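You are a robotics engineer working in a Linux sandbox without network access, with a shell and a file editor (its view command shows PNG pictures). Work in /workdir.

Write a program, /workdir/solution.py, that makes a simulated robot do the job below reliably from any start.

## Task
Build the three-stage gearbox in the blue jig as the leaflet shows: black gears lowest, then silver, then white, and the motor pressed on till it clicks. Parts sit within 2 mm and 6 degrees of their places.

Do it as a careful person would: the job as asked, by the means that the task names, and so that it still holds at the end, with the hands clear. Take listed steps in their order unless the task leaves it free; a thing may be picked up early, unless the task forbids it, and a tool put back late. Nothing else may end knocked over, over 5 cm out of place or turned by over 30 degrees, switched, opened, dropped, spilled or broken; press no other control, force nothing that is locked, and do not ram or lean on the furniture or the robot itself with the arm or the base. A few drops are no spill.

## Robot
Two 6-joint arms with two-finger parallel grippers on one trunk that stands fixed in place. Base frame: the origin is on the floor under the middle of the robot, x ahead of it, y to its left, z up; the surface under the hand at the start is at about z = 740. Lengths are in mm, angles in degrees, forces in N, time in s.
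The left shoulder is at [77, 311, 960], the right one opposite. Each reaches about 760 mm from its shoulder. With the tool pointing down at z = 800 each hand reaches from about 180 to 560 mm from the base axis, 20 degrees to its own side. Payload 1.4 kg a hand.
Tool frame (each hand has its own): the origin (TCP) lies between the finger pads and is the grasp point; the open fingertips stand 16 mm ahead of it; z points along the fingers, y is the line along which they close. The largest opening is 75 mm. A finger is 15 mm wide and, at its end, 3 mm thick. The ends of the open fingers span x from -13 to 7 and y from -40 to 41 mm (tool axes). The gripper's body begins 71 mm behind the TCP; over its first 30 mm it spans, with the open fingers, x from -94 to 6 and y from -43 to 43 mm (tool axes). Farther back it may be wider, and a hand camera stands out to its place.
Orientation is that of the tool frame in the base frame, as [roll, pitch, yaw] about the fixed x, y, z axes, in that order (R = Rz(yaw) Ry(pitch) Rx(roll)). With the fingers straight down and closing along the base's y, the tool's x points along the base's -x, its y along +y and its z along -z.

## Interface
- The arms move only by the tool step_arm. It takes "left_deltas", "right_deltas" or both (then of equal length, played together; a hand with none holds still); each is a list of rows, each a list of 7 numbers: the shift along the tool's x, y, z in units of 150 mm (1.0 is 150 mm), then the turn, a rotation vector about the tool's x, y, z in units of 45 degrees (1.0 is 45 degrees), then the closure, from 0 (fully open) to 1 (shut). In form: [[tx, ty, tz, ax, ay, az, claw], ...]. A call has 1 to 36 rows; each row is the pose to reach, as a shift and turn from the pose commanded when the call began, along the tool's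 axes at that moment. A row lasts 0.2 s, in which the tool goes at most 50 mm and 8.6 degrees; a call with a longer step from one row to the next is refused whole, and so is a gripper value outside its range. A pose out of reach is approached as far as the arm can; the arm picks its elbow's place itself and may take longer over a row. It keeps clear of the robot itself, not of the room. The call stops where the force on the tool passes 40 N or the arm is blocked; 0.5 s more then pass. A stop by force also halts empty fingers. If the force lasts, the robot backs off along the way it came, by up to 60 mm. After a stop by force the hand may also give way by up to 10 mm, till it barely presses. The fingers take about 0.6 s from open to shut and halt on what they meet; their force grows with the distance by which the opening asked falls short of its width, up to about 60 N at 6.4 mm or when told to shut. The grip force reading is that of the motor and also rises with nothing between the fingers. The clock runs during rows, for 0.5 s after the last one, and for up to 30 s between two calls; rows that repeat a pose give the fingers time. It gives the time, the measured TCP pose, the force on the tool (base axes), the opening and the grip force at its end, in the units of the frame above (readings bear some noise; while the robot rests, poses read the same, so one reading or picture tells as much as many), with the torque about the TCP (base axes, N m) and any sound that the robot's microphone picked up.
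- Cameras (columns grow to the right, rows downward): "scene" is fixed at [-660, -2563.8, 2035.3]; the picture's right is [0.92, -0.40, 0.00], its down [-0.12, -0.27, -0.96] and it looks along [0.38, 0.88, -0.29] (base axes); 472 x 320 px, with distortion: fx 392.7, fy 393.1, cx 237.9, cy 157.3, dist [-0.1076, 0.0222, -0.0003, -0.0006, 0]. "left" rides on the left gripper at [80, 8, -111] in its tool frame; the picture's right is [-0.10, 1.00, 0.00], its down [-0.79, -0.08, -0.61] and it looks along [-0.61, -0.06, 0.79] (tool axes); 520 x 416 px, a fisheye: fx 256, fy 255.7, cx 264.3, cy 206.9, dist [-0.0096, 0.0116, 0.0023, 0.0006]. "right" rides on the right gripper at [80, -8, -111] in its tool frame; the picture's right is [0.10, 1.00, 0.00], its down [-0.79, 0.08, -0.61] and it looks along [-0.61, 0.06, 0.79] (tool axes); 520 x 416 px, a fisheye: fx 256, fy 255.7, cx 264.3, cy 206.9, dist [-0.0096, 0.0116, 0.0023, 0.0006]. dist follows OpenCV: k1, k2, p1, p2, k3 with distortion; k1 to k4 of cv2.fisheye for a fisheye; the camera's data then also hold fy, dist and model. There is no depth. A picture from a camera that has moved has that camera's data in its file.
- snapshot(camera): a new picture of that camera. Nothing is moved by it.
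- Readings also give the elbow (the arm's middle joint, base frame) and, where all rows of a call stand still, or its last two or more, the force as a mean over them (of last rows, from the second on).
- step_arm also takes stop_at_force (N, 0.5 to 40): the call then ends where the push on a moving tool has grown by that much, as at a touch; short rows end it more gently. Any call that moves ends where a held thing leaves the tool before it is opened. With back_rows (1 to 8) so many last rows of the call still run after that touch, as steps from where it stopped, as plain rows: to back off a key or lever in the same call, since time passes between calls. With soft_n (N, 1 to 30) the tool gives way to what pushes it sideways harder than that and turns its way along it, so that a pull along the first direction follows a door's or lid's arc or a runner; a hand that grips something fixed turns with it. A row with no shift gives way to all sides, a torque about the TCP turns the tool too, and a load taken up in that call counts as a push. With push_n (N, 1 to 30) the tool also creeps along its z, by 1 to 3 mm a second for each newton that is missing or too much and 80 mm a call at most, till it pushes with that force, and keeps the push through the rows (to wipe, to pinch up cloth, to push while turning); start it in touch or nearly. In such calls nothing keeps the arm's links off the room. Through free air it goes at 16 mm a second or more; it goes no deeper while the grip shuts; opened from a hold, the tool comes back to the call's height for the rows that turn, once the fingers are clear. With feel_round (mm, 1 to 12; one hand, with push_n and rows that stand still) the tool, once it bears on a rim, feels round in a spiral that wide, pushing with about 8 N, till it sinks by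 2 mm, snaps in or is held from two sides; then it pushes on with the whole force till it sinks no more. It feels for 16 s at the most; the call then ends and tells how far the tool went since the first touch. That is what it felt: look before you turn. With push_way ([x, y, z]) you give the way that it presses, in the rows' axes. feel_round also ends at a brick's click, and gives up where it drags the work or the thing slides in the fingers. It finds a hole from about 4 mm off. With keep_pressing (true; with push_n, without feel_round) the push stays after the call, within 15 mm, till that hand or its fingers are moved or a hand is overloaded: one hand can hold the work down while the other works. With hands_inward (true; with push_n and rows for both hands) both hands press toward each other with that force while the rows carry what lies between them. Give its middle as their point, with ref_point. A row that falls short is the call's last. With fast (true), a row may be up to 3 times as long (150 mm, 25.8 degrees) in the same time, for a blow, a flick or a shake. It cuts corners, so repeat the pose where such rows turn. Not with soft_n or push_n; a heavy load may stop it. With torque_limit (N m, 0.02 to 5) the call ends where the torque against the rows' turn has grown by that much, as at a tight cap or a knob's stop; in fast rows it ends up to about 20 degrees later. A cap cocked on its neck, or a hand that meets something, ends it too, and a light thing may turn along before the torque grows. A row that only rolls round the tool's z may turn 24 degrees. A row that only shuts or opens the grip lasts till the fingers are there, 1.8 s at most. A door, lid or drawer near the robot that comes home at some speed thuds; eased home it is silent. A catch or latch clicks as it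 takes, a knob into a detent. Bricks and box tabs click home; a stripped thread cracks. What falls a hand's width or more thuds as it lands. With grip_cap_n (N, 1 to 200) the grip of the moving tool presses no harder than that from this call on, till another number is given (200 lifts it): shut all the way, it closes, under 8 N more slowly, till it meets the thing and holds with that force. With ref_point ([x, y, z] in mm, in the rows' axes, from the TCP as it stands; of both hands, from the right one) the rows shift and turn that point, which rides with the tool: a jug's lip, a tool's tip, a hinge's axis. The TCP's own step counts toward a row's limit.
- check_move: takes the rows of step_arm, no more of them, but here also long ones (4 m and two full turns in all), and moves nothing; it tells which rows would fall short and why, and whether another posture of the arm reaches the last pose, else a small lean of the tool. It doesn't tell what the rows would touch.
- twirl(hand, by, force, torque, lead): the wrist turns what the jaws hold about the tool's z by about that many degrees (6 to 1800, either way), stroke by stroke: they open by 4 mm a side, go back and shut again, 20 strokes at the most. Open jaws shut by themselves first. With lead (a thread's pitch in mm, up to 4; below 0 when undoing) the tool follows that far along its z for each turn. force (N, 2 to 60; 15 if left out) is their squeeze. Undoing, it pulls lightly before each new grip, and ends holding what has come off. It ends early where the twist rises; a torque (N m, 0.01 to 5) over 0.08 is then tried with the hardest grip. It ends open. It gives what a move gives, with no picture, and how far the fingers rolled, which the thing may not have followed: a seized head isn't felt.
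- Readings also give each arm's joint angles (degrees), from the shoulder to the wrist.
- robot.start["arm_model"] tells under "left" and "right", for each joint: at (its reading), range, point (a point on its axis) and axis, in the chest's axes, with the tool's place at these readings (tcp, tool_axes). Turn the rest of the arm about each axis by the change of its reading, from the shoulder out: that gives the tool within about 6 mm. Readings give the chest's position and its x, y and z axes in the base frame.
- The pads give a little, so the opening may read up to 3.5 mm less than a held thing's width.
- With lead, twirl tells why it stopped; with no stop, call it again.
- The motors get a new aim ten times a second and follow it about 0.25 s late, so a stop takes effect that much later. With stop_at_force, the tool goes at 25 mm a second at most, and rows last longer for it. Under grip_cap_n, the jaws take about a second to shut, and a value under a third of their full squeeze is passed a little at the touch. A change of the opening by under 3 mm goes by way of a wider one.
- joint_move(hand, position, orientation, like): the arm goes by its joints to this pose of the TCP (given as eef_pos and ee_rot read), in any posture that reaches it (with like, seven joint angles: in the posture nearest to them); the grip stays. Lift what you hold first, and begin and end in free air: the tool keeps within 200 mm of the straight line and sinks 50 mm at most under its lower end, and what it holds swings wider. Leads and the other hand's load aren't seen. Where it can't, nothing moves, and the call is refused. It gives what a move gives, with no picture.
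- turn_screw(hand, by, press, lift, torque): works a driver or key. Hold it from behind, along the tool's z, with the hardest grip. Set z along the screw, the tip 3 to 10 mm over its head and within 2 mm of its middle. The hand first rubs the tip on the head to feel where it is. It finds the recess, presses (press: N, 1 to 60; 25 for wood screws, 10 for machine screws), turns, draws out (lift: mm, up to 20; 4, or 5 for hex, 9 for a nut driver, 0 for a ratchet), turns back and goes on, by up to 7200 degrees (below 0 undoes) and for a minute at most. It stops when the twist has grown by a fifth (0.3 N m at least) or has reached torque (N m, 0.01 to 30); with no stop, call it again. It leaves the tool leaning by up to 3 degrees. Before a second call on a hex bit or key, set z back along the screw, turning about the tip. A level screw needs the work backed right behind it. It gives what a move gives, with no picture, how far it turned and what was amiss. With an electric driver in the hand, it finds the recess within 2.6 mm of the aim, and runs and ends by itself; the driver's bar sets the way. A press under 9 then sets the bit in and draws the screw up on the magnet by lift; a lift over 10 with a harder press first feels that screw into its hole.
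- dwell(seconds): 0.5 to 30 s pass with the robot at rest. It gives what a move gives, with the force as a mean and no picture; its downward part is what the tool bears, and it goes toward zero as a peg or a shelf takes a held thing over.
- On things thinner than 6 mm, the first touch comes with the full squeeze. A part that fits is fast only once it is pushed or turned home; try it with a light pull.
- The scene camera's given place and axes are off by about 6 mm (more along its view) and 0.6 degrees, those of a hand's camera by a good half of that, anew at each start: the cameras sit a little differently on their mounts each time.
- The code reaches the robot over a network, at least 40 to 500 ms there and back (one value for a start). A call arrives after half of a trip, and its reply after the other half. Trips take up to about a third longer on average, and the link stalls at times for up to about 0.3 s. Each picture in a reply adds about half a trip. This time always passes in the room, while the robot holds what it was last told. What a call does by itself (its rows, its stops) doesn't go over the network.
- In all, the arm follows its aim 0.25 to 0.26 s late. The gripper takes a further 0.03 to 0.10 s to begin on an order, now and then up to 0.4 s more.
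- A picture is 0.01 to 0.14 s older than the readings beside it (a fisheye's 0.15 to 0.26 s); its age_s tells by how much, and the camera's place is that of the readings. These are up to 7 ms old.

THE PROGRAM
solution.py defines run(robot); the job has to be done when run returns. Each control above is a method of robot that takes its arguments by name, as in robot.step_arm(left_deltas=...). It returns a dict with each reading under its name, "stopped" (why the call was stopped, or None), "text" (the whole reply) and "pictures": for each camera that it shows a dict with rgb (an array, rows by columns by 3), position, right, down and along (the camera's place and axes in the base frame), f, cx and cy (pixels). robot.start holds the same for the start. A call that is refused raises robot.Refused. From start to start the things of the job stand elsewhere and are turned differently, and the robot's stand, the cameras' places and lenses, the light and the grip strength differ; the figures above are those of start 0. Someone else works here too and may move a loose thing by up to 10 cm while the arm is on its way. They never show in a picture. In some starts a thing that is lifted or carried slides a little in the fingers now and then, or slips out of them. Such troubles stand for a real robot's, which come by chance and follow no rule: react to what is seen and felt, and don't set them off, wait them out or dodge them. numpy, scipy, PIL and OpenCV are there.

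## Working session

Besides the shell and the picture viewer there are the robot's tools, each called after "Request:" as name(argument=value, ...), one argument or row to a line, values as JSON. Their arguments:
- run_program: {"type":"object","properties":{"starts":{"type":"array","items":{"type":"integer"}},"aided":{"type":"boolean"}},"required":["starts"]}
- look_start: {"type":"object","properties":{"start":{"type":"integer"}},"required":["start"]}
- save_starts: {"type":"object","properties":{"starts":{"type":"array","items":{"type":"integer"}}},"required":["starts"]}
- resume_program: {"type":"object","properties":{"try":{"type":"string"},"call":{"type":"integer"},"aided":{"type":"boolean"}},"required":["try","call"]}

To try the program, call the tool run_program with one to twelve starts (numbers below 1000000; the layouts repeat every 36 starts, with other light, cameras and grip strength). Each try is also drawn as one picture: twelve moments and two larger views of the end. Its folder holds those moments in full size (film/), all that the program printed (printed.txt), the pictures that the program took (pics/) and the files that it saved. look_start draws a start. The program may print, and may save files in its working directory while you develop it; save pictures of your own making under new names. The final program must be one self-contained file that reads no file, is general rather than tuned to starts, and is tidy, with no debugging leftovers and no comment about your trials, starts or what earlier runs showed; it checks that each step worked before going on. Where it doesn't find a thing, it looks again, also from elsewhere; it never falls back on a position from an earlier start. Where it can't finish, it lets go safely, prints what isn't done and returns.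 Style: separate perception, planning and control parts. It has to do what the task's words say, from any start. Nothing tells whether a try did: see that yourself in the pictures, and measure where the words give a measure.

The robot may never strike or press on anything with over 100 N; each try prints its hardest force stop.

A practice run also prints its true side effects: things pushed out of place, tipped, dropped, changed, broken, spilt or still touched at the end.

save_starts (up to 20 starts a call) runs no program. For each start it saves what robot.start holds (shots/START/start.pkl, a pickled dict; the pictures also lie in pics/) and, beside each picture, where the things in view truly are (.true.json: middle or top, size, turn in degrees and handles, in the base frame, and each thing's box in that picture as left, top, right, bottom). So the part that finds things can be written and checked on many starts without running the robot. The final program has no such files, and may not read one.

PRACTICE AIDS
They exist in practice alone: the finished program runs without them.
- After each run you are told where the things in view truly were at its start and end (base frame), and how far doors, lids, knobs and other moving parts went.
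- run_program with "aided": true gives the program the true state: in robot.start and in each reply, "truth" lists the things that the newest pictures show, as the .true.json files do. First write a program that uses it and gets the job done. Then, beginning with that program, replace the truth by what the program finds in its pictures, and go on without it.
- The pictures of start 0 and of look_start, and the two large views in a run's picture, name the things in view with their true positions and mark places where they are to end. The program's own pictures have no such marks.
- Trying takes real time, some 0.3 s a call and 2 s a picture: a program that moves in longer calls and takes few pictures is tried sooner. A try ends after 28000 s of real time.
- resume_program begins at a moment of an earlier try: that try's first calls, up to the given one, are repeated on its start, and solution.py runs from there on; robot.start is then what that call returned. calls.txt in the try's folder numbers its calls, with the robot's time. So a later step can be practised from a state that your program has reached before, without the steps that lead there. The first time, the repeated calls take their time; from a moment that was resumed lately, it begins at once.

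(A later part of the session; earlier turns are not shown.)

```bash
cd /workdir && ls && wc -l src/*.py
```

```text
dev
pics
runs
shots
solution.py
src
start0
view
   100 src/00_head.py
   144 src/10_solids.py
   155 src/11_things.py
    77 src/12_chain.py
    62 src/20_picture.py
   135 src/21_belief.py
   131 src/22_edges.py
   142 src/23_colours.py
   188 src/24_bench.py
   218 src/25_search.py
    65 src/30_space.py
   203 src/31_planner.py
   258 src/40_arm.py
   561 src/50_job.py
  2439 total
```

```bash
cd /workdir && cat src/25_search.py
```

```text
def attitudes(kind, tilts):
    """The ways in which a kind of thing can stand upright or at some tilts, as rotations."""
    upright = [turn('z', yaw) for yaw in kind.yaws(15 if kind.period == 180 else 360)]
    return upright + [turn('z', way) @ turn('y', tilt) @ turn('z', yaw) for tilt in tilts
                      for way in range(90, 270 if tilt == 90 else 450, 30) for yaw in kind.yaws(45 if kind.period == 180 else 360)]


@dataclass(eq=False)
class Guess:
    """A thing that may lie in a picture, its gain in all pictures, and its gain for each pixel."""
    thing: Thing
    sight: Sight
    gain: float = 0.0
    density: float = 0.0
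    rivals: list = None

    @property
    def upright(self):
        return tilt_of(self.thing.pose) < 5


class Finder:
    """Finds things in pictures by trying their shapes on the colours that nothing else explains."""
    LEAST_DENSITY, SURE_SUPPORT, TILT_DOUBT = 0.7, 0.62, 0.9
    ANY_TILT = range(15, 91, 15)

    def __init__(self, bench, pictures):
        self.bench, self.sights = bench, [Sight(picture) for picture in pictures]
        bench.table.widen(np.vstack([sight.mat_points() for sight in self.sights]))
        for sight in self.sights:
            sight.keep_within(bench.table)
        loose = bench.loose_parts()
        for thing in bench.things:
            if thing not in loose:
                self.explain(thing)
        for part in loose:
            if self.gone(part):
                bench.forget(part)
        for part in bench.loose_parts():
            self.explain(part)

    def explain(self, thing):
        for sight in self.sights:
            sight.explain(thing)

    def gone(self, part):
        """Whether a part is missing from a place that is in plain view."""
        gain = covered = 0
        for sight in self.sights:
            picture = sight.picture
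            if length(part.middle() - picture.eye) < 300 and picture.shows(apply(part.pose, part.kind.shape.rims), 5).all():
                match = sight.match(part, int(8 / picture.pixel_size(part.middle())))
                gain, covered = gain + match[0], covered + match[1]
        return covered > 60 and gain < 0.1 * covered

    def rested(self, kind, attitude, picture, pixel):
        """A thing that rests in an attitude with its middle at a pixel."""
        middle = apply(attitude, kind.shape.middle)
        above = middle[2] - apply(attitude, kind.shape.rims)[:, 2].min()
        point = picture.at_height(pixel, TABLE + 3 + above)
        point = picture.at_height(pixel, self.bench.floor(point) + above)
        return Thing(kind, shift(*(point - middle)) @ attitude)

    def guesses(self, kinds):
        """Lays each kind upright on each patch, and keeps one guess of a kind for each place."""
        materials = {piece.material for kind in kinds for piece in kind.shape.pieces} - {'mirror'}
        options = []
        for sight in self.sights:
            for pixel, area, span in sight.blobs(materials):
                scale = sight.picture.pixel_size(sight.picture.at_height(pixel, TABLE + 15))
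                for kind in kinds:
                    if area * scale ** 2 > 0.7 * min(kind.shape.radius, 45) ** 2:
                        gain, covered, middle = sight.match(self.rested(kind, np.eye(4), sight.picture, pixel), span // 2 + 2)
                        if gain > 0.1 * covered > 0:
                            options.append(Guess(self.rested(kind, np.eye(4), sight.picture, middle), sight, gain))
        kept = []
        for guess in sorted(options, key=lambda option: -option.gain):
            thing = guess.thing
            if not any(other.thing.kind is thing.kind and length(other.thing.middle() - thing.middle()) < 10 for other in kept):
                kept.append(guess)
        return kept

    def weigh(self, guess):
        gain, covered = np.sum([sight.match(guess.thing, 2)[:2] for sight in self.sights], 0)
        guess.gain, guess.density = gain, gain / (covered + 10)

    def try_attitudes(self, guess, choices):
        """The guess in the attitude that fits best, with the next best ones as its rivals."""
        kind, picture = guess.thing.kind, guess.sight.picture
        pixel = picture.project(guess.thing.middle())
        slack = int(0.3 * kind.shape.radius / picture.pixel_size(guess.thing.middle())) + 1
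        options = []
        for attitude in choices:
            gain, _, middle = guess.sight.match(self.rested(kind, attitude, picture, pixel), slack)
            options.append(Guess(self.rested(kind, attitude, picture, middle), guess.sight, gain))
        options.sort(key=lambda option: -option.gain)
        options = [o for o in options if o.upright][:2] + [o for o in options if not o.upright][:4]
        for option in options:
            self.weigh(option)
            option.rivals = options
        return max(options, key=lambda option: option.gain * (1 if option.upright else self.TILT_DOUBT))

    def find(self, kinds):
        """Adds the things of those kinds that are seen and not yet known, the surest first. Returns their guesses."""
        kinds = [kind for kind in kinds if self.bench.lacks(kind)]
        guesses, found = self.guesses(kinds) if kinds else [], []
        for guess in guesses:
            self.weigh(guess)
        while guesses:
            guess = max(guesses, key=lambda option: option.gain)
            guesses.remove(guess)
            kind = guess.thing.kind
            if not self.bench.lacks(kind) or not self.bench.fits_in(guess.thing) or self.bench.doubts(guess.thing):
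                continue
            if not guess.rivals:
                guesses.append(self.try_attitudes(guess, attitudes(kind, self.bench.tilts(kind))))
            elif guess.density > self.LEAST_DENSITY and (kind is not PLANET or self.outlined(guess)):
                self.adopt(guess.thing, Bench.UPRIGHT if guess.upright else Bench.ASKEW)
                found.append(guess)
                for other in guesses:
                    if length(other.thing.middle() - guess.thing.middle()) < 100:
                        self.weigh(other)
        return found

    def outlined(self, guess):
        """Whether a guess has sharp edges, which a shadow lacks."""
        prior, others = np.diag([1.5, 1.5, 1, 1, 1, 1]) ** 2, self.bench.hiders(guess.sight.picture, guess.thing)
        return any(fit_edges(guess.sight.picture, rival.thing, prior, others).support > 0.6 for rival in (guess, *guess.rivals[:2]))

    def adopt(self, thing, spread):
        thing.shade = np.median(np.concatenate([sight.shades(thing) for sight in self.sights] + [[0]]))
        self.bench.add(thing, self.bench.footing(thing, spread))
        self.explain(thing)

    def find_parts(self):
        return self.find(LARGE_PARTS) + self.find(SMALL_PARTS)

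    def find_near(self, former):
        """Adds the part that lies close to where one was, if there is one. Its edges decide how it
        lies, though for a round part they tell that only from above."""
        kind, point, sight, picture = former.kind, former.middle(), self.sights[0], self.sights[0].picture
        thing = self.rested(kind, np.eye(4), picture, picture.project(point))
        pixel = sight.match(thing, int(18 / picture.pixel_size(point)))[2]
        rounds, options = [(attitudes(kind, self.bench.tilts(kind)), Bench.TILTED)], []
        if kind.period:
            rounds.append((attitudes(kind, self.ANY_TILT), Bench.ASKEW))
        elif (picture.eye - point)[2] < 0.9 * length(picture.eye - point):
            rounds = [([turn('z', heading(former.pose[:3, 2])) @ turn('y', 90) if former.toppled() else np.eye(4)], Bench.TILTED)]
        for choices, spread in rounds:
            guess = self.try_attitudes(Guess(self.rested(kind, np.eye(4), picture, pixel), sight), choices)
            if guess.density > self.LEAST_DENSITY and not any(option[0] > self.SURE_SUPPORT for option in options):
                options += [self.sharpen(variant, Bench.UPRIGHT if rival.upright else spread)
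                            for rival in guess.rivals if rival.gain > 0.8 * guess.gain for variant in self.on_each_floor(rival)]
        if options:
            _, part, spread = max(options, key=lambda option: option[0])
            if self.bench.fits_in(part):
                self.adopt(part, spread)
                if self.bench.observe(picture, part).good:
                    return part
                self.bench.forget(part)
        return None

    def on_each_floor(self, guess):
        """The guess, moved along its line of sight onto each level of floor that is near."""
        thing, middle = guess.thing, guess.thing.middle()
        ray, foot = middle - guess.sight.picture.eye, apply(thing.pose, thing.kind.shape.rims)[:, 2].min()
        for floor in sorted(self.bench.floors(middle, 25 if guess.upright else 0), key=lambda floor: abs(floor - foot)):
            yield replace(guess, thing=Thing(thing.kind, shift(*ray * (floor - foot) / ray[2]) @ thing.pose))

    def sharpen(self, guess, spread):
        """Turns a guess's ears or pins onto the picture. Returns how well its edges fit, the part and the spread."""
        bench, picture = self.bench, guess.sight.picture
        part = bench.add(guess.thing, bench.footing(guess.thing, spread))
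        fit = bench.fit(picture, part)
        if part.kind.period:
            found = Thing(part.kind, fit.pose)
            yaw = pin_yaw(picture, found) if part.kind.period == 120 else ear_yaw(picture, found, bench.hiders(picture, part))
            part.place = fit.pose @ turn('z', yaw)
            fit = bench.fit(picture, part)
        bench.forget(part)
        rests = abs(apply(fit.pose, part.kind.shape.rims)[:, 2].min() - bench.floor(part.middle())) < 7
        return fit.support * (1 if guess.upright else self.TILT_DOUBT * rests * (tilt_of(fit.pose) > 6)), part, spread

    def find_flat(self, kind, material, half_sizes, yaws, offset=0.0):
        """Finds a large thing by the rectangle of its colour on the table, offset along its x."""
        cell, low = 5, np.array([100, -900])
        grid = np.dstack([*np.mgrid[low[0]:1100:cell, low[1]:900:cell], np.full((1000 // cell, 1800 // cell), TABLE + 3)])
        total, weight = np.zeros(grid.shape[:2]), np.full(grid.shape[:2], 0.3)
        for sight in self.sights:
            pixels = np.float32(sight.picture.project(grid))
            total += cv2.remap(sight.gain(material) / Sight.MOST_GAIN, pixels, None, cv2.INTER_NEAREST)
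            weight += cv2.remap(np.float32(sight.open), pixels, None, cv2.INTER_NEAREST)
        reach = int(length(half_sizes) / cell) + 8
        around = np.dstack(np.mgrid[-reach:reach + 1, -reach:reach + 1]) * cell
        options = []
        for yaw in yaws:
            beyond = (abs(around @ turn('z', yaw)[:2, :2]) - half_sizes).max(2)
            pattern = np.float32(np.where(beyond < 0, 1, -1) * (abs(beyond) < 24))
            scores = cv2.filter2D(np.float32(total / weight), -1, pattern, borderType=cv2.BORDER_CONSTANT) / abs(pattern).sum()
            options.append((scores.max(), yaw, low + cell * np.array(np.unravel_index(scores.argmax(), scores.shape))))
        score, yaw, point = max(options, key=lambda option: option[0])
        if score > 0.2:
            thing = self.bench.add(Thing(kind, shift(*point, TABLE) @ turn('z', yaw) @ shift(-offset)), [5, 5, .3, .03, .03, 2])
            for sight in sorted(self.sights, key=lambda sight: length(sight.picture.eye - thing.middle()))[:3]:
                if kind is not LEAFLET:
                    self.bench.observe(sight.picture, thing)
            self.explain(thing)

    def find_fixtures(self, jig):
        """Finds what stands about besides the parts. The kit plate lies square to the jig."""
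        yaw = heading(jig.pose[:3, 0])
        for kind, *description in ((KIT_PLATE, 'cream', (137, 101), yaw + np.arange(-4, 5, 2)),
                                   (TRAY, 'blue', (100, 80), range(0, 180, 3)),
                                   (LEAFLET, 'paper', (70, 210), range(-30, 31, 2), -26)):
            if self.bench.lacks(kind):
                self.find_flat(kind, *description)
```

```bash
cd /workdir && cat src/00_head.py src/10_solids.py src/11_things.py src/12_chain.py
```

```text
"""Builds the three-stage planetary gearbox in its jig.

The file has five parts:
  models      the shapes of the things and the kinematics of the arms,
  perception  finds things in the hand cameras' pictures and calibrates the arms on them,
  planning    chooses grasps, views and paths that are in reach and clear of everything,
  control     drives the soft arms against their joint friction,
  the job     takes the leaflet's steps in turn and checks each one.

Lengths are in mm and angles in degrees. A pose is a 4x4 matrix; a twist is a shift and a
rotation vector, six numbers. Joint angles are those of class Chain.
"""
import copy
import functools
import itertools
from dataclasses import dataclass, replace

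import cv2
import numpy as np

TABLE = 740.0
RAD = np.pi / 180


class Setback(Exception):
    """A step did not go as planned and has to be tried again."""


def shift(x=0.0, y=0.0, z=0.0):
    """Pose(s) that only translate."""
    offset = np.stack(np.broadcast_arrays(x, y, z), -1)
    pose = np.zeros(offset.shape[:-1] + (4, 4)) + np.eye(4)
    pose[..., :3, 3] = offset
    return pose


def turn(axis, degrees):
    """Pose(s) that only rotate, about 'x', 'y' or 'z'."""
    angle = np.asarray(degrees, float) * RAD
    i, j = {'x': (1, 2), 'y': (2, 0), 'z': (0, 1)}[axis]
    pose = np.zeros(angle.shape + (4, 4)) + np.eye(4)
    pose[..., i, i] = pose[..., j, j] = np.cos(angle)
    pose[..., j, i] = np.sin(angle)
    pose[..., i, j] = -np.sin(angle)
    return pose


def inverse(pose):
    return np.linalg.inv(pose)


def apply(pose, points):
    """Points moved by a pose."""
    return np.asarray(points, float) @ pose[:3, :3].T + pose[:3, 3]


def nudged(pose, twist):
    """The pose shifted by a twist and turned by it about its own origin."""
    out = pose.copy()
    out[:3, :3] = cv2.Rodrigues(np.asarray(twist[3:], float) * RAD)[0] @ pose[:3, :3]
    out[:3, 3] += twist[:3]
    return out


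def difference(pose, origin):
    """The twist that nudges origin into pose."""
    rotation = pose[:3, :3] @ origin[:3, :3].T
    skew = (rotation - rotation.T)[[2, 0, 1], [1, 2, 0]] / 2
    cosine = (np.trace(rotation) - 1) / 2
    vector = skew if cosine > 0.9999 else cv2.Rodrigues(rotation)[0].ravel()
    return np.r_[pose[:3, 3] - origin[:3, 3], vector / RAD]


def carried(lever):
    """The matrix that restates a twist about a point that lies at lever from its origin."""
    matrix = np.eye(6)
    matrix[:3, 3:] = np.cross(np.eye(3), lever).T * RAD
    return matrix


def turned(pose):
    """The matrix that restates a twist given in a pose's axes in the axes around it."""
    return np.kron(np.eye(2), pose[:3, :3])


def wrap(degrees, period=360.0):
    return (degrees + period / 2) % period - period / 2


def length(vectors):
    return np.sqrt(np.einsum('...i,...i', vectors, vectors))


def heading(vector):
    return np.arctan2(vector[..., 1], vector[..., 0]) / RAD


def tilt_of(pose):
    """How far the z axis leans from the vertical."""
    return np.arccos(np.clip(pose[..., 2, 2], -1, 1)) / RAD


# ================================================================ models

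def clip_rays(planes, eye, rays):
    """Where rays from the eye enter and leave the convex body normal . point <= offset."""
    along = planes[:, :3] @ rays.T
    along[abs(along) < 1e-9] = 1e-9
    at = (planes[:, 3] - planes[:, :3] @ eye)[:, None] / along
    return np.where(along < 0, at, 0).max(0), np.where(along > 0, at, np.inf).min(0)


def box_planes(low, high):
    return np.c_[np.vstack([-np.eye(3), np.eye(3)]), np.r_[-np.asarray(low), high]]


@dataclass
class Tube:
    """An upright hollow cylinder. Its faint edges, named as in outline(), are not looked for.
    A crease is that stretch of an upper rim where both faces are seen."""
    material: str
    inner: float
    outer: float
    bottom: float
    top: float
    x: float = 0.0
    y: float = 0.0
    faint: tuple = ()

    def cast(self, eye, rays, shrink=0.0):
        """How far along each ray it is met; infinite for a miss."""
        origin = eye[:2] - (self.x, self.y)
        a, b = rays[:, 0] ** 2 + rays[:, 1] ** 2 + 1e-12, rays[:, :2] @ origin

        def crossings(radius):
            root = np.sqrt(np.maximum(b * b - a * (origin @ origin - radius ** 2), 0))
            return (-b - root) / a, (-b + root) / a

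        rise = np.where(abs(rays[:, 2]) < 1e-9, 1e-9, rays[:, 2])
        low, high = (self.bottom + shrink - eye[2]) / rise, (self.top - shrink - eye[2]) / rise
        enter, leave = crossings(self.outer - shrink)
        enter = np.maximum(np.maximum(enter, np.minimum(low, high)), 0)
        leave = np.minimum(leave, np.maximum(low, high))
        if self.inner:
            first, last = crossings(self.inner + shrink)
            enter = np.where((enter > first) & (enter < last), last, enter)
        return np.where(enter < leave, enter, np.inf)

    def distance(self, points):
        radius = np.hypot(points[..., 0] - self.x, points[..., 1] - self.y)
        side = np.maximum(radius - self.outer, self.inner - radius if self.inner else -np.inf)
        end = np.maximum(points[..., 2] - self.top, self.bottom - points[..., 2])
        return np.hypot(np.maximum(side, 0), np.maximum(end, 0)) + np.minimum(np.maximum(side, end), 0)

    def rims(self):
        """Points round both of its ends."""
        circle = turn('z', np.linspace(0, 360, 4 + int(self.outer), endpoint=False))[:, :3, 0] * self.outer
        return np.vstack([circle + (self.x, self.y, z) for z in (self.bottom, self.top)])

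    def outline(self, eye, step):
        """Points on the rims and flanks, their tangents, and the points moved off the end faces."""
        for name, radius, z, beyond in (('top', self.outer, self.top, .3), ('foot', self.outer, self.bottom, -.3),
                                        ('mouth', self.inner, self.top, .3), ('floor', self.inner, self.bottom, -.3)):
            if radius and name not in self.faint:
                angle = np.linspace(0, 2 * np.pi, max(8, int(2 * np.pi * radius / step)), endpoint=False)
                facing = (eye[0] - self.x) * np.cos(angle) + (eye[1] - self.y) * np.sin(angle) > radius
                if 'crease' in self.faint and z == self.top:
                    angle = angle[facing == (name == 'mouth')]
                c, s = np.cos(angle), np.sin(angle)
                points = np.c_[self.x + radius * c, self.y + radius * s, np.full(len(c), z)]
                yield points, np.c_[-s, c, 0 * c], points + (0, 0, -beyond)
        away = np.hypot(eye[0] - self.x, eye[1] - self.y)
        z = np.arange(self.bottom + step / 2, self.top - step / 4, step)
        if away > self.outer and 'flank' not in self.faint:
            for side in (-1, 1):
                angle = np.arctan2(eye[1] - self.y, eye[0] - self.x) + side * np.arccos(self.outer / away)
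                points = np.c_[0 * z + self.x + self.outer * np.cos(angle), 0 * z + self.y + self.outer * np.sin(angle), z]
                yield points, np.c_[0 * z, 0 * z, 0 * z + 1], points


@dataclass
class Box:
    """An upright block, with the methods of Tube."""
    material: str
    half_x: float
    half_y: float
    bottom: float
    top: float
    x: float = 0.0
    y: float = 0.0
    faint: tuple = ()

    def corners(self):
        return (np.array([self.x - self.half_x, self.y - self.half_y, self.bottom]),
                np.array([self.x + self.half_x, self.y + self.half_y, self.top]))

    def cast(self, eye, rays, shrink=0.0):
        low, high = self.corners()
        enter, leave = clip_rays(box_planes(low + shrink, high - shrink), eye, rays)
        return np.where(enter < leave, enter, np.inf)

    def distance(self, points):
        low, high = self.corners()
        out = np.maximum(low - points, points - high)
        return length(np.maximum(out, 0)) + np.minimum(out.max(-1), 0)

    def rims(self):
        low, high = self.corners()
        return np.array(list(itertools.product(*np.linspace(low[:2], high[:2], 5).T, (self.bottom, self.top))))

    def outline(self, eye, step):
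        low, high = self.corners()
        for name, z, beyond in (('top', self.top, .3), ('foot', self.bottom, -.3)):
            for axis, side in itertools.product((0, 1), (low, high)):
                if name not in self.faint:
                    along = np.arange(low[axis] + 4, high[axis] - 4, 1.5 * step)
                    points = np.tile([*side[:2], z], (len(along), 1))
                    points[:, axis] = along
                    yield points, np.tile(np.eye(3)[axis], (len(along), 1)), points + (0, 0, -beyond)


class Solid:
    """A rigid shape made of tubes and boxes, standing on z = 0."""

    def __init__(self, *pieces):
        self.pieces = pieces
        self.rims = np.vstack([p.rims() for p in pieces])
        self.height, self.radius = self.rims[:, 2].max(), length(self.rims[:, :2]).max()
        self.middle = np.array([0, 0, self.height / 2])
        self.extent = np.hypot(self.radius, self.height / 2)

    def cast(self, eye, rays, shrink=0.0):
        """How far along each ray the shape is met, and on which piece."""
        hits = np.array([p.cast(eye, rays, shrink) for p in self.pieces])
        return hits.min(0), hits.argmin(0)

    def distance(self, points):
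        return np.min([p.distance(points) for p in self.pieces], 0)

    def outline(self, eye, step):
        """Points and tangents of the edges that are seen from the eye."""
        points, tangents, probes = map(np.vstack, zip(*(e for p in self.pieces for e in p.outline(eye, step))))
        seen = (self.distance(probes) > -0.1) & (self.cast(eye, points - eye, 0.12)[0] > 1)
        return points[seen], tangents[seen]


EAR, PIN_CIRCLE, PIN_LENGTH, DOWEL_LENGTH = 34.0, 16.0, 9.5, 5.5
PIN_ANGLES = (0.0, 120.0, 240.0)
ALL_FAINT = ('top', 'foot', 'mouth', 'floor', 'flank')


def ears(material, bottom, top, dowel='steel', faint=()):
    """The two ears of a housing part, along x, with their dowels."""
    pieces = [Tube(material, 0, 6.1, bottom, top, x, faint=faint) for x in (-EAR, EAR)]
    return pieces + [Tube(dowel, 0, 2, top, top + DOWEL_LENGTH, x, faint=ALL_FAINT) for x in (-EAR, EAR) if dowel]


def pinned_disc(top):
    """The disc of the spindle or a carrier, with its three pins."""
    pins = [Tube('steel', 0, 1.8, top, top + PIN_LENGTH - 1, *turn('z', a)[:2, 0] * PIN_CIRCLE, faint=('foot',))
            for a in PIN_ANGLES]
    return [Tube('steel', 0, 21.4, top - 4.5, top, faint=('foot', 'flank')), *pins]


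@dataclass(eq=False)
class Kind:
    """A sort of thing.

    Its shape repeats every period degrees about its axis (0: it is round). It is gripped where
    it is width wide, with the fingertips down to grip_height, give or take grip_slack. Besides
    upright, it can rest at the given tilts.
    """
    name: str
    shape: Solid
    period: float
    count: int = 1
    width: float = 0.0
    grip_height: float = 0.0
    grip_slack: float = 0.0
    mass: float = 0.0
    tilts: tuple = ()

    def yaws(self, step):
        return np.arange(0, self.period or 1, step)


def ring(colour, inner, outer, height, dowel, mass):
    shape = Solid(Tube(colour, inner, outer, 0, height, faint=('crease',)), *ears(colour, 0, height, dowel, ('crease',)))
    return Kind(f'{colour} ring', shape, 180, 1, 58, 4.5, 3, mass)


JIG = Kind('jig', Solid(Tube('blue', 21.25, 28.7, 9.1, 47.7, faint=('floor',)), *ears('blue', 9.1, 47.7),
                        Box('grey', 62.3, 48.5, 0, 9.1, faint=('foot',))), 180)
KIT_PLATE = Kind('kit plate', Solid(
    Box('cream', 137.5, 101.2, 0, 6, faint=('foot',)),
    Tube('white', 5.4, 11, 6, 35.6, -87, 48.6, ('foot', 'floor', 'flank')),
    Tube('white', 8.9, 17.3, 6, 14, 61, -50.8, ('foot', 'floor', 'flank')),
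    Tube('white', 16, 20, 6, 11, -61, -51.5, ALL_FAINT),
    *[Tube('white', 8, 12, 6, 9, x, 48, ALL_FAINT) for x in (0, 87)],
    *[Tube('steel', 0, 5, 6, 7.5, x, y, ALL_FAINT) for x in (-131.5, 131.5) for y in (-95.3, 95.3)]), 360)
TRAY = Kind('tray', Solid(Box('blue', 100, 80, 0, 4, faint=ALL_FAINT),
                          *[Box('blue', 1.5, 80, 4, 12, x, 0, ('foot',)) for x in (-98.5, 98.5)],
                          *[Box('blue', 100, 1.5, 4, 12, 0, y, ('foot',)) for y in (-78.5, 78.5)]), 180)
LEAFLET = Kind('leaflet', Solid(*[Box('paper', 96 - 9 * k, 212, 0, 34 * k + 34, 9 * k, 0, ALL_FAINT) for k in range(8)]), 360)

STAND = Kind('robot stand', Solid(Box('dark', 168, 450, 0, 862)), 360)

COVER = Kind('cover', Solid(Tube('silver', 13, 28.8, 26.2, 33.5, faint=('crease', 'mouth', 'floor')),
                            Tube('silver', 13, 18, 16, 26.2, faint=ALL_FAINT),
                            Tube('silver', 6, 14.8, 0, 25.5, faint=('top', 'mouth', 'floor')),
                            *ears('silver', 26.2, 33.5, faint=('crease',))), 180, 1, 58, 26, 2.2, 0.08, (15, 62))
BEARING = Kind('bearing', Solid(Tube('silver', 10.15, 12.6, 6.6, 7.4, faint=('foot', 'mouth', 'floor', 'flank')),
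                                Tube('red', 6.9, 10.15, 6.6, 7.4, faint=('foot', 'floor', 'flank')),
                                Tube('silver', 4.95, 6.9, 6.6, 7.4, faint=('top', 'foot', 'floor', 'flank')),
                                Tube('mirror', 4.95, 12.6, 0, 6.6, faint=ALL_FAINT)), 0, 1, 26, 3.6, 1.2, 0.02)
SPINDLE = Kind('spindle', Solid(*pinned_disc(50.5), Tube('mirror', 0, 4.9, 0, 46, faint=('top', 'foot'))),
               120, 1, 43, 41, 2.3, 0.09, (70,))
CARRIER = Kind('carrier', Solid(*pinned_disc(14.2), Tube('mirror', 0, 7.8, 0, 9.7, faint=ALL_FAINT)),
               120, 2, 43, 6.8, 1.6, 0.075, (31,))
MOTOR = Kind('motor', Solid(Tube('dark', 0, 28.9, 10, 15, faint=('foot', 'flank')),
                            Tube('olive', 0, 18.4, 15, 53, faint=('top', 'foot')),
                            Tube('steel', 0, 18.2, 53, 63, faint=('top', 'foot')),
                            Tube('dark', 0, 18.2, 63, 72.6, faint=('foot',)),
                            Tube('steel', 0, 6, 72.6, 75.7, faint=('foot', 'flank')),
                            Tube('mirror', 0, 7.8, 0, 10, faint=ALL_FAINT),
                            *ears('dark', 10, 15, None, ('foot', 'flank'))), 180, 1, 38, 28, 4, 0.23, (25, 100))
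PLANET = Kind('planet', Solid(Tube('gear', 2.5, 8.2, 0, 9.4, faint=('crease', 'floor'))), 0, 9, 15, 1.5, 2.5, 0.01, (90,))
RINGS = [ring('black', 23.1, 28.7, 17.3, 'steel', 0.14), ring('silver', 23.35, 29, 14.8, 'steel', 0.12),
         ring('white', 23.25, 28.9, 15.3, 'white', 0.02)]
LARGE_PARTS, SMALL_PARTS = [COVER, SPINDLE, CARRIER, MOTOR, *RINGS], [BEARING, PLANET]
PARTS = LARGE_PARTS + SMALL_PARTS


@dataclass(eq=False)
class Thing:
    """Something on the bench or in a hand. Its place is in the base frame, or in the tool
    frame of the arm whose Sensor is its holder. Its shade is its log brightness."""
    kind: Kind
    place: np.ndarray
    holder: object = None
    shade: float = 0.0
    inspected: bool = False
    fitted: bool = False

    @property
    def pose(self):
        return self.holder.present_tool() @ self.place if self.holder else self.place

    def middle(self):
        return apply(self.pose, self.kind.shape.middle)

    def highest(self):
        return apply(self.pose, self.kind.shape.rims)[:, 2].max()

    def toppled(self):
        return tilt_of(self.pose) > 45

    def correct(self, twist):
        self.place = nudged(self.place, twist)

    def terms(self, point):
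        """Its twist about a point with the errors that the Belief holds, as (member, Jacobian) pairs."""
        own, holder = carried(point - self.pose[:3, 3]), self.holder
        if not holder:
            return [(self, own)]
        return [(self, own @ turned(holder.present_tool())), (holder, holder.tool_jacobian(holder.q, holder.play, point))]


class Gripper:
    """The shape of a hand in its tool frame."""
    TIP, WIDEST = 16.0, 75.0
    CORNER = np.array([5.5, 0, TIP])

    @classmethod
    def lowest(cls, tool):
        """The lowest point between the fingertips."""
        return min(apply(tool, [cls.CORNER, (-2.5, 0, cls.TIP)]), key=lambda point: point[2])

    @classmethod
    def hides(cls, eye, rays, opening, margin=1.5):
        """How far along each ray from the hand's own camera the hand is met; infinite for a miss."""
        bodies = [box_planes((-97, -85, -200), (7, 85, -68))]
        for side in (-1, 1):
            bodies.append(np.array([[1, 0, 0, 7], [0, 0, 1, cls.TIP], [-.64, 0, .77, 14.2], [0, 0, -1, 70],
                                    [0, -side, 0, -opening / 2], [0, .93 * side, .37, .93 * (opening / 2 + 2) + 5.9]]))
        hits = [clip_rays(planes + (0, 0, 0, margin), eye, rays) for planes in bodies]
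        return np.min([np.where(enter < leave, enter, np.inf) for enter, leave in hits], 0)


class Fingertips:
    """The outline of the ends of the wide open fingers, as their own camera sees them."""
    radius, middle = Gripper.WIDEST / 2, Gripper.CORNER

    def outline(self, eye, step):
        lines = [((0, 3.3, -2), (0, .18, -1), 11), ((-11, 0, -.8), (-.36, 0, -.4), 11), ((0, 1, 0), (0, .2, 0), 6)]
        points = np.vstack([np.add(start, np.outer(np.arange(count), way)) for start, way, count in lines])
        points += Gripper.CORNER + (0, self.radius, 0)
        tangents = np.vstack([np.tile(way, (count, 1)) for _, way, count in lines])
        return np.vstack([points, points * (1, -1, 1)]), np.vstack([tangents, tangents * (1, -1, 1)])


class Chain:
    """One arm's kinematics, from the robot's own description of it.

    The six angles are the swing, the upper arm's lean from the vertical, the bend of the elbow,
    the wrist's pitch and yaw, and the tool's roll; they mean the same for both arms.
    """
    JOINTS = [0, 1, 3, 4, 5, 6]
    AXES = 'zyyyxz'

    def __init__(self, model, chest):
        points = np.array(model['point'])[self.JOINTS] + chest
        axes = np.array(model['axis'])[self.JOINTS]
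        tool = shift(*(model['tcp'] + chest))
        tool[:3, :3] = np.array(model['tool_axes']).T
        wrist = points[5] + tool[:3, 2] * ((points[4] - points[5]) @ tool[:3, 2])
        self.base = np.r_[points[0, :2], points[1, 2]]
        self.shoulder = length(points[1] - self.base)
        self.upper, self.fore = length(points[2:4] - points[1:3])
        self.link = length(np.cross(wrist - points[3], axes[3]))
        self.offset = tool[:3, :3].T @ (tool[:3, 3] - wrist)
        self.links = [shift(*self.base), shift(x=self.shoulder), shift(z=self.upper),
                      shift(z=self.fore), shift(z=self.link), np.eye(4)]
        angles = self.solve(tool)
        self.sign = np.sign((self.axes(angles)[0] * axes).sum(1))
        self.zero = np.array(model['at'])[self.JOINTS] - self.sign * angles
        ends = self.sign * (np.array(model['range'])[self.JOINTS].T - self.zero)
        self.low, self.high = ends.min(0), ends.max(0)

    def angles(self, reading):
        return self.sign * (np.array(reading)[self.JOINTS] - self.zero)

    def frames(self, q):
        """The poses of the six links and of the tool, for one or many sets of angles."""
        out = [np.eye(4)]
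        for j, (link, axis) in enumerate(zip(self.links, self.AXES)):
            out.append(out[-1] @ link @ turn(axis, np.asarray(q)[..., j]))
        return out[1:] + [out[-1] @ shift(*self.offset)]

    def tool(self, q):
        return self.frames(q)[-1]

    def axes(self, q):
        """The direction of each joint's axis, and a point on it."""
        frames = self.frames(q)[:6]
        return (np.array([f[:3, 'xyz'.index(a)] for f, a in zip(frames, self.AXES)]),
                np.array([f[:3, 3] for f in frames]))

    def jacobian(self, q, point):
        """The twist about a point for one degree of each joint."""
        axes, origins = self.axes(q)
        return np.vstack([np.cross(axes, point - origins).T * RAD, axes.T])

    def solve(self, tool):
        """The angles for tool pose(s), elbow up. Out of reach the elbow's bend is negative."""
        wrist = tool[..., :3, 3] - tool[..., :3, :3] @ self.offset - self.base
        swing = heading(wrist)
        local = turn('z', -swing)[..., :3, :3] @ tool[..., :3, :3]
        pitch = np.arctan2(local[..., 0, 2], local[..., 2, 2]) % (2 * np.pi)
        out = length(wrist[..., :2]) - self.shoulder - self.link * np.sin(pitch)
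        up = wrist[..., 2] - self.link * np.cos(pitch)
        cosine = (out ** 2 + up ** 2 - self.upper ** 2 - self.fore ** 2) / (2 * self.upper * self.fore)
        bend = np.arccos(np.clip(cosine, -1, 1))
        lean = np.arctan2(out, up) - np.arctan2(self.fore * np.sin(bend), self.upper + self.fore * np.cos(bend))
        yaw = -np.arcsin(np.clip(local[..., 1, 2], -1, 1))
        roll = np.arctan2(local[..., 1, 0], local[..., 1, 1])
        bend_or_lack = bend - np.sqrt(2 * np.maximum(cosine - 1, 0))
        return np.stack([swing * RAD, lean, bend_or_lack, pitch - lean - bend, yaw, roll], -1) / RAD

    def within(self, q):
        """The nearest angles that keep well away from all limits."""
        return np.clip(q, np.maximum(self.low, (-180, -180, 6, -180, -180, -180)) + 8, self.high - 8)

    def margin(self, q):
        """How far the angles are from the nearest limit, a straight elbow counted as one."""
        return np.minimum(np.minimum(q - self.low, self.high - q).min(-1), q[..., 2] - 4)
```

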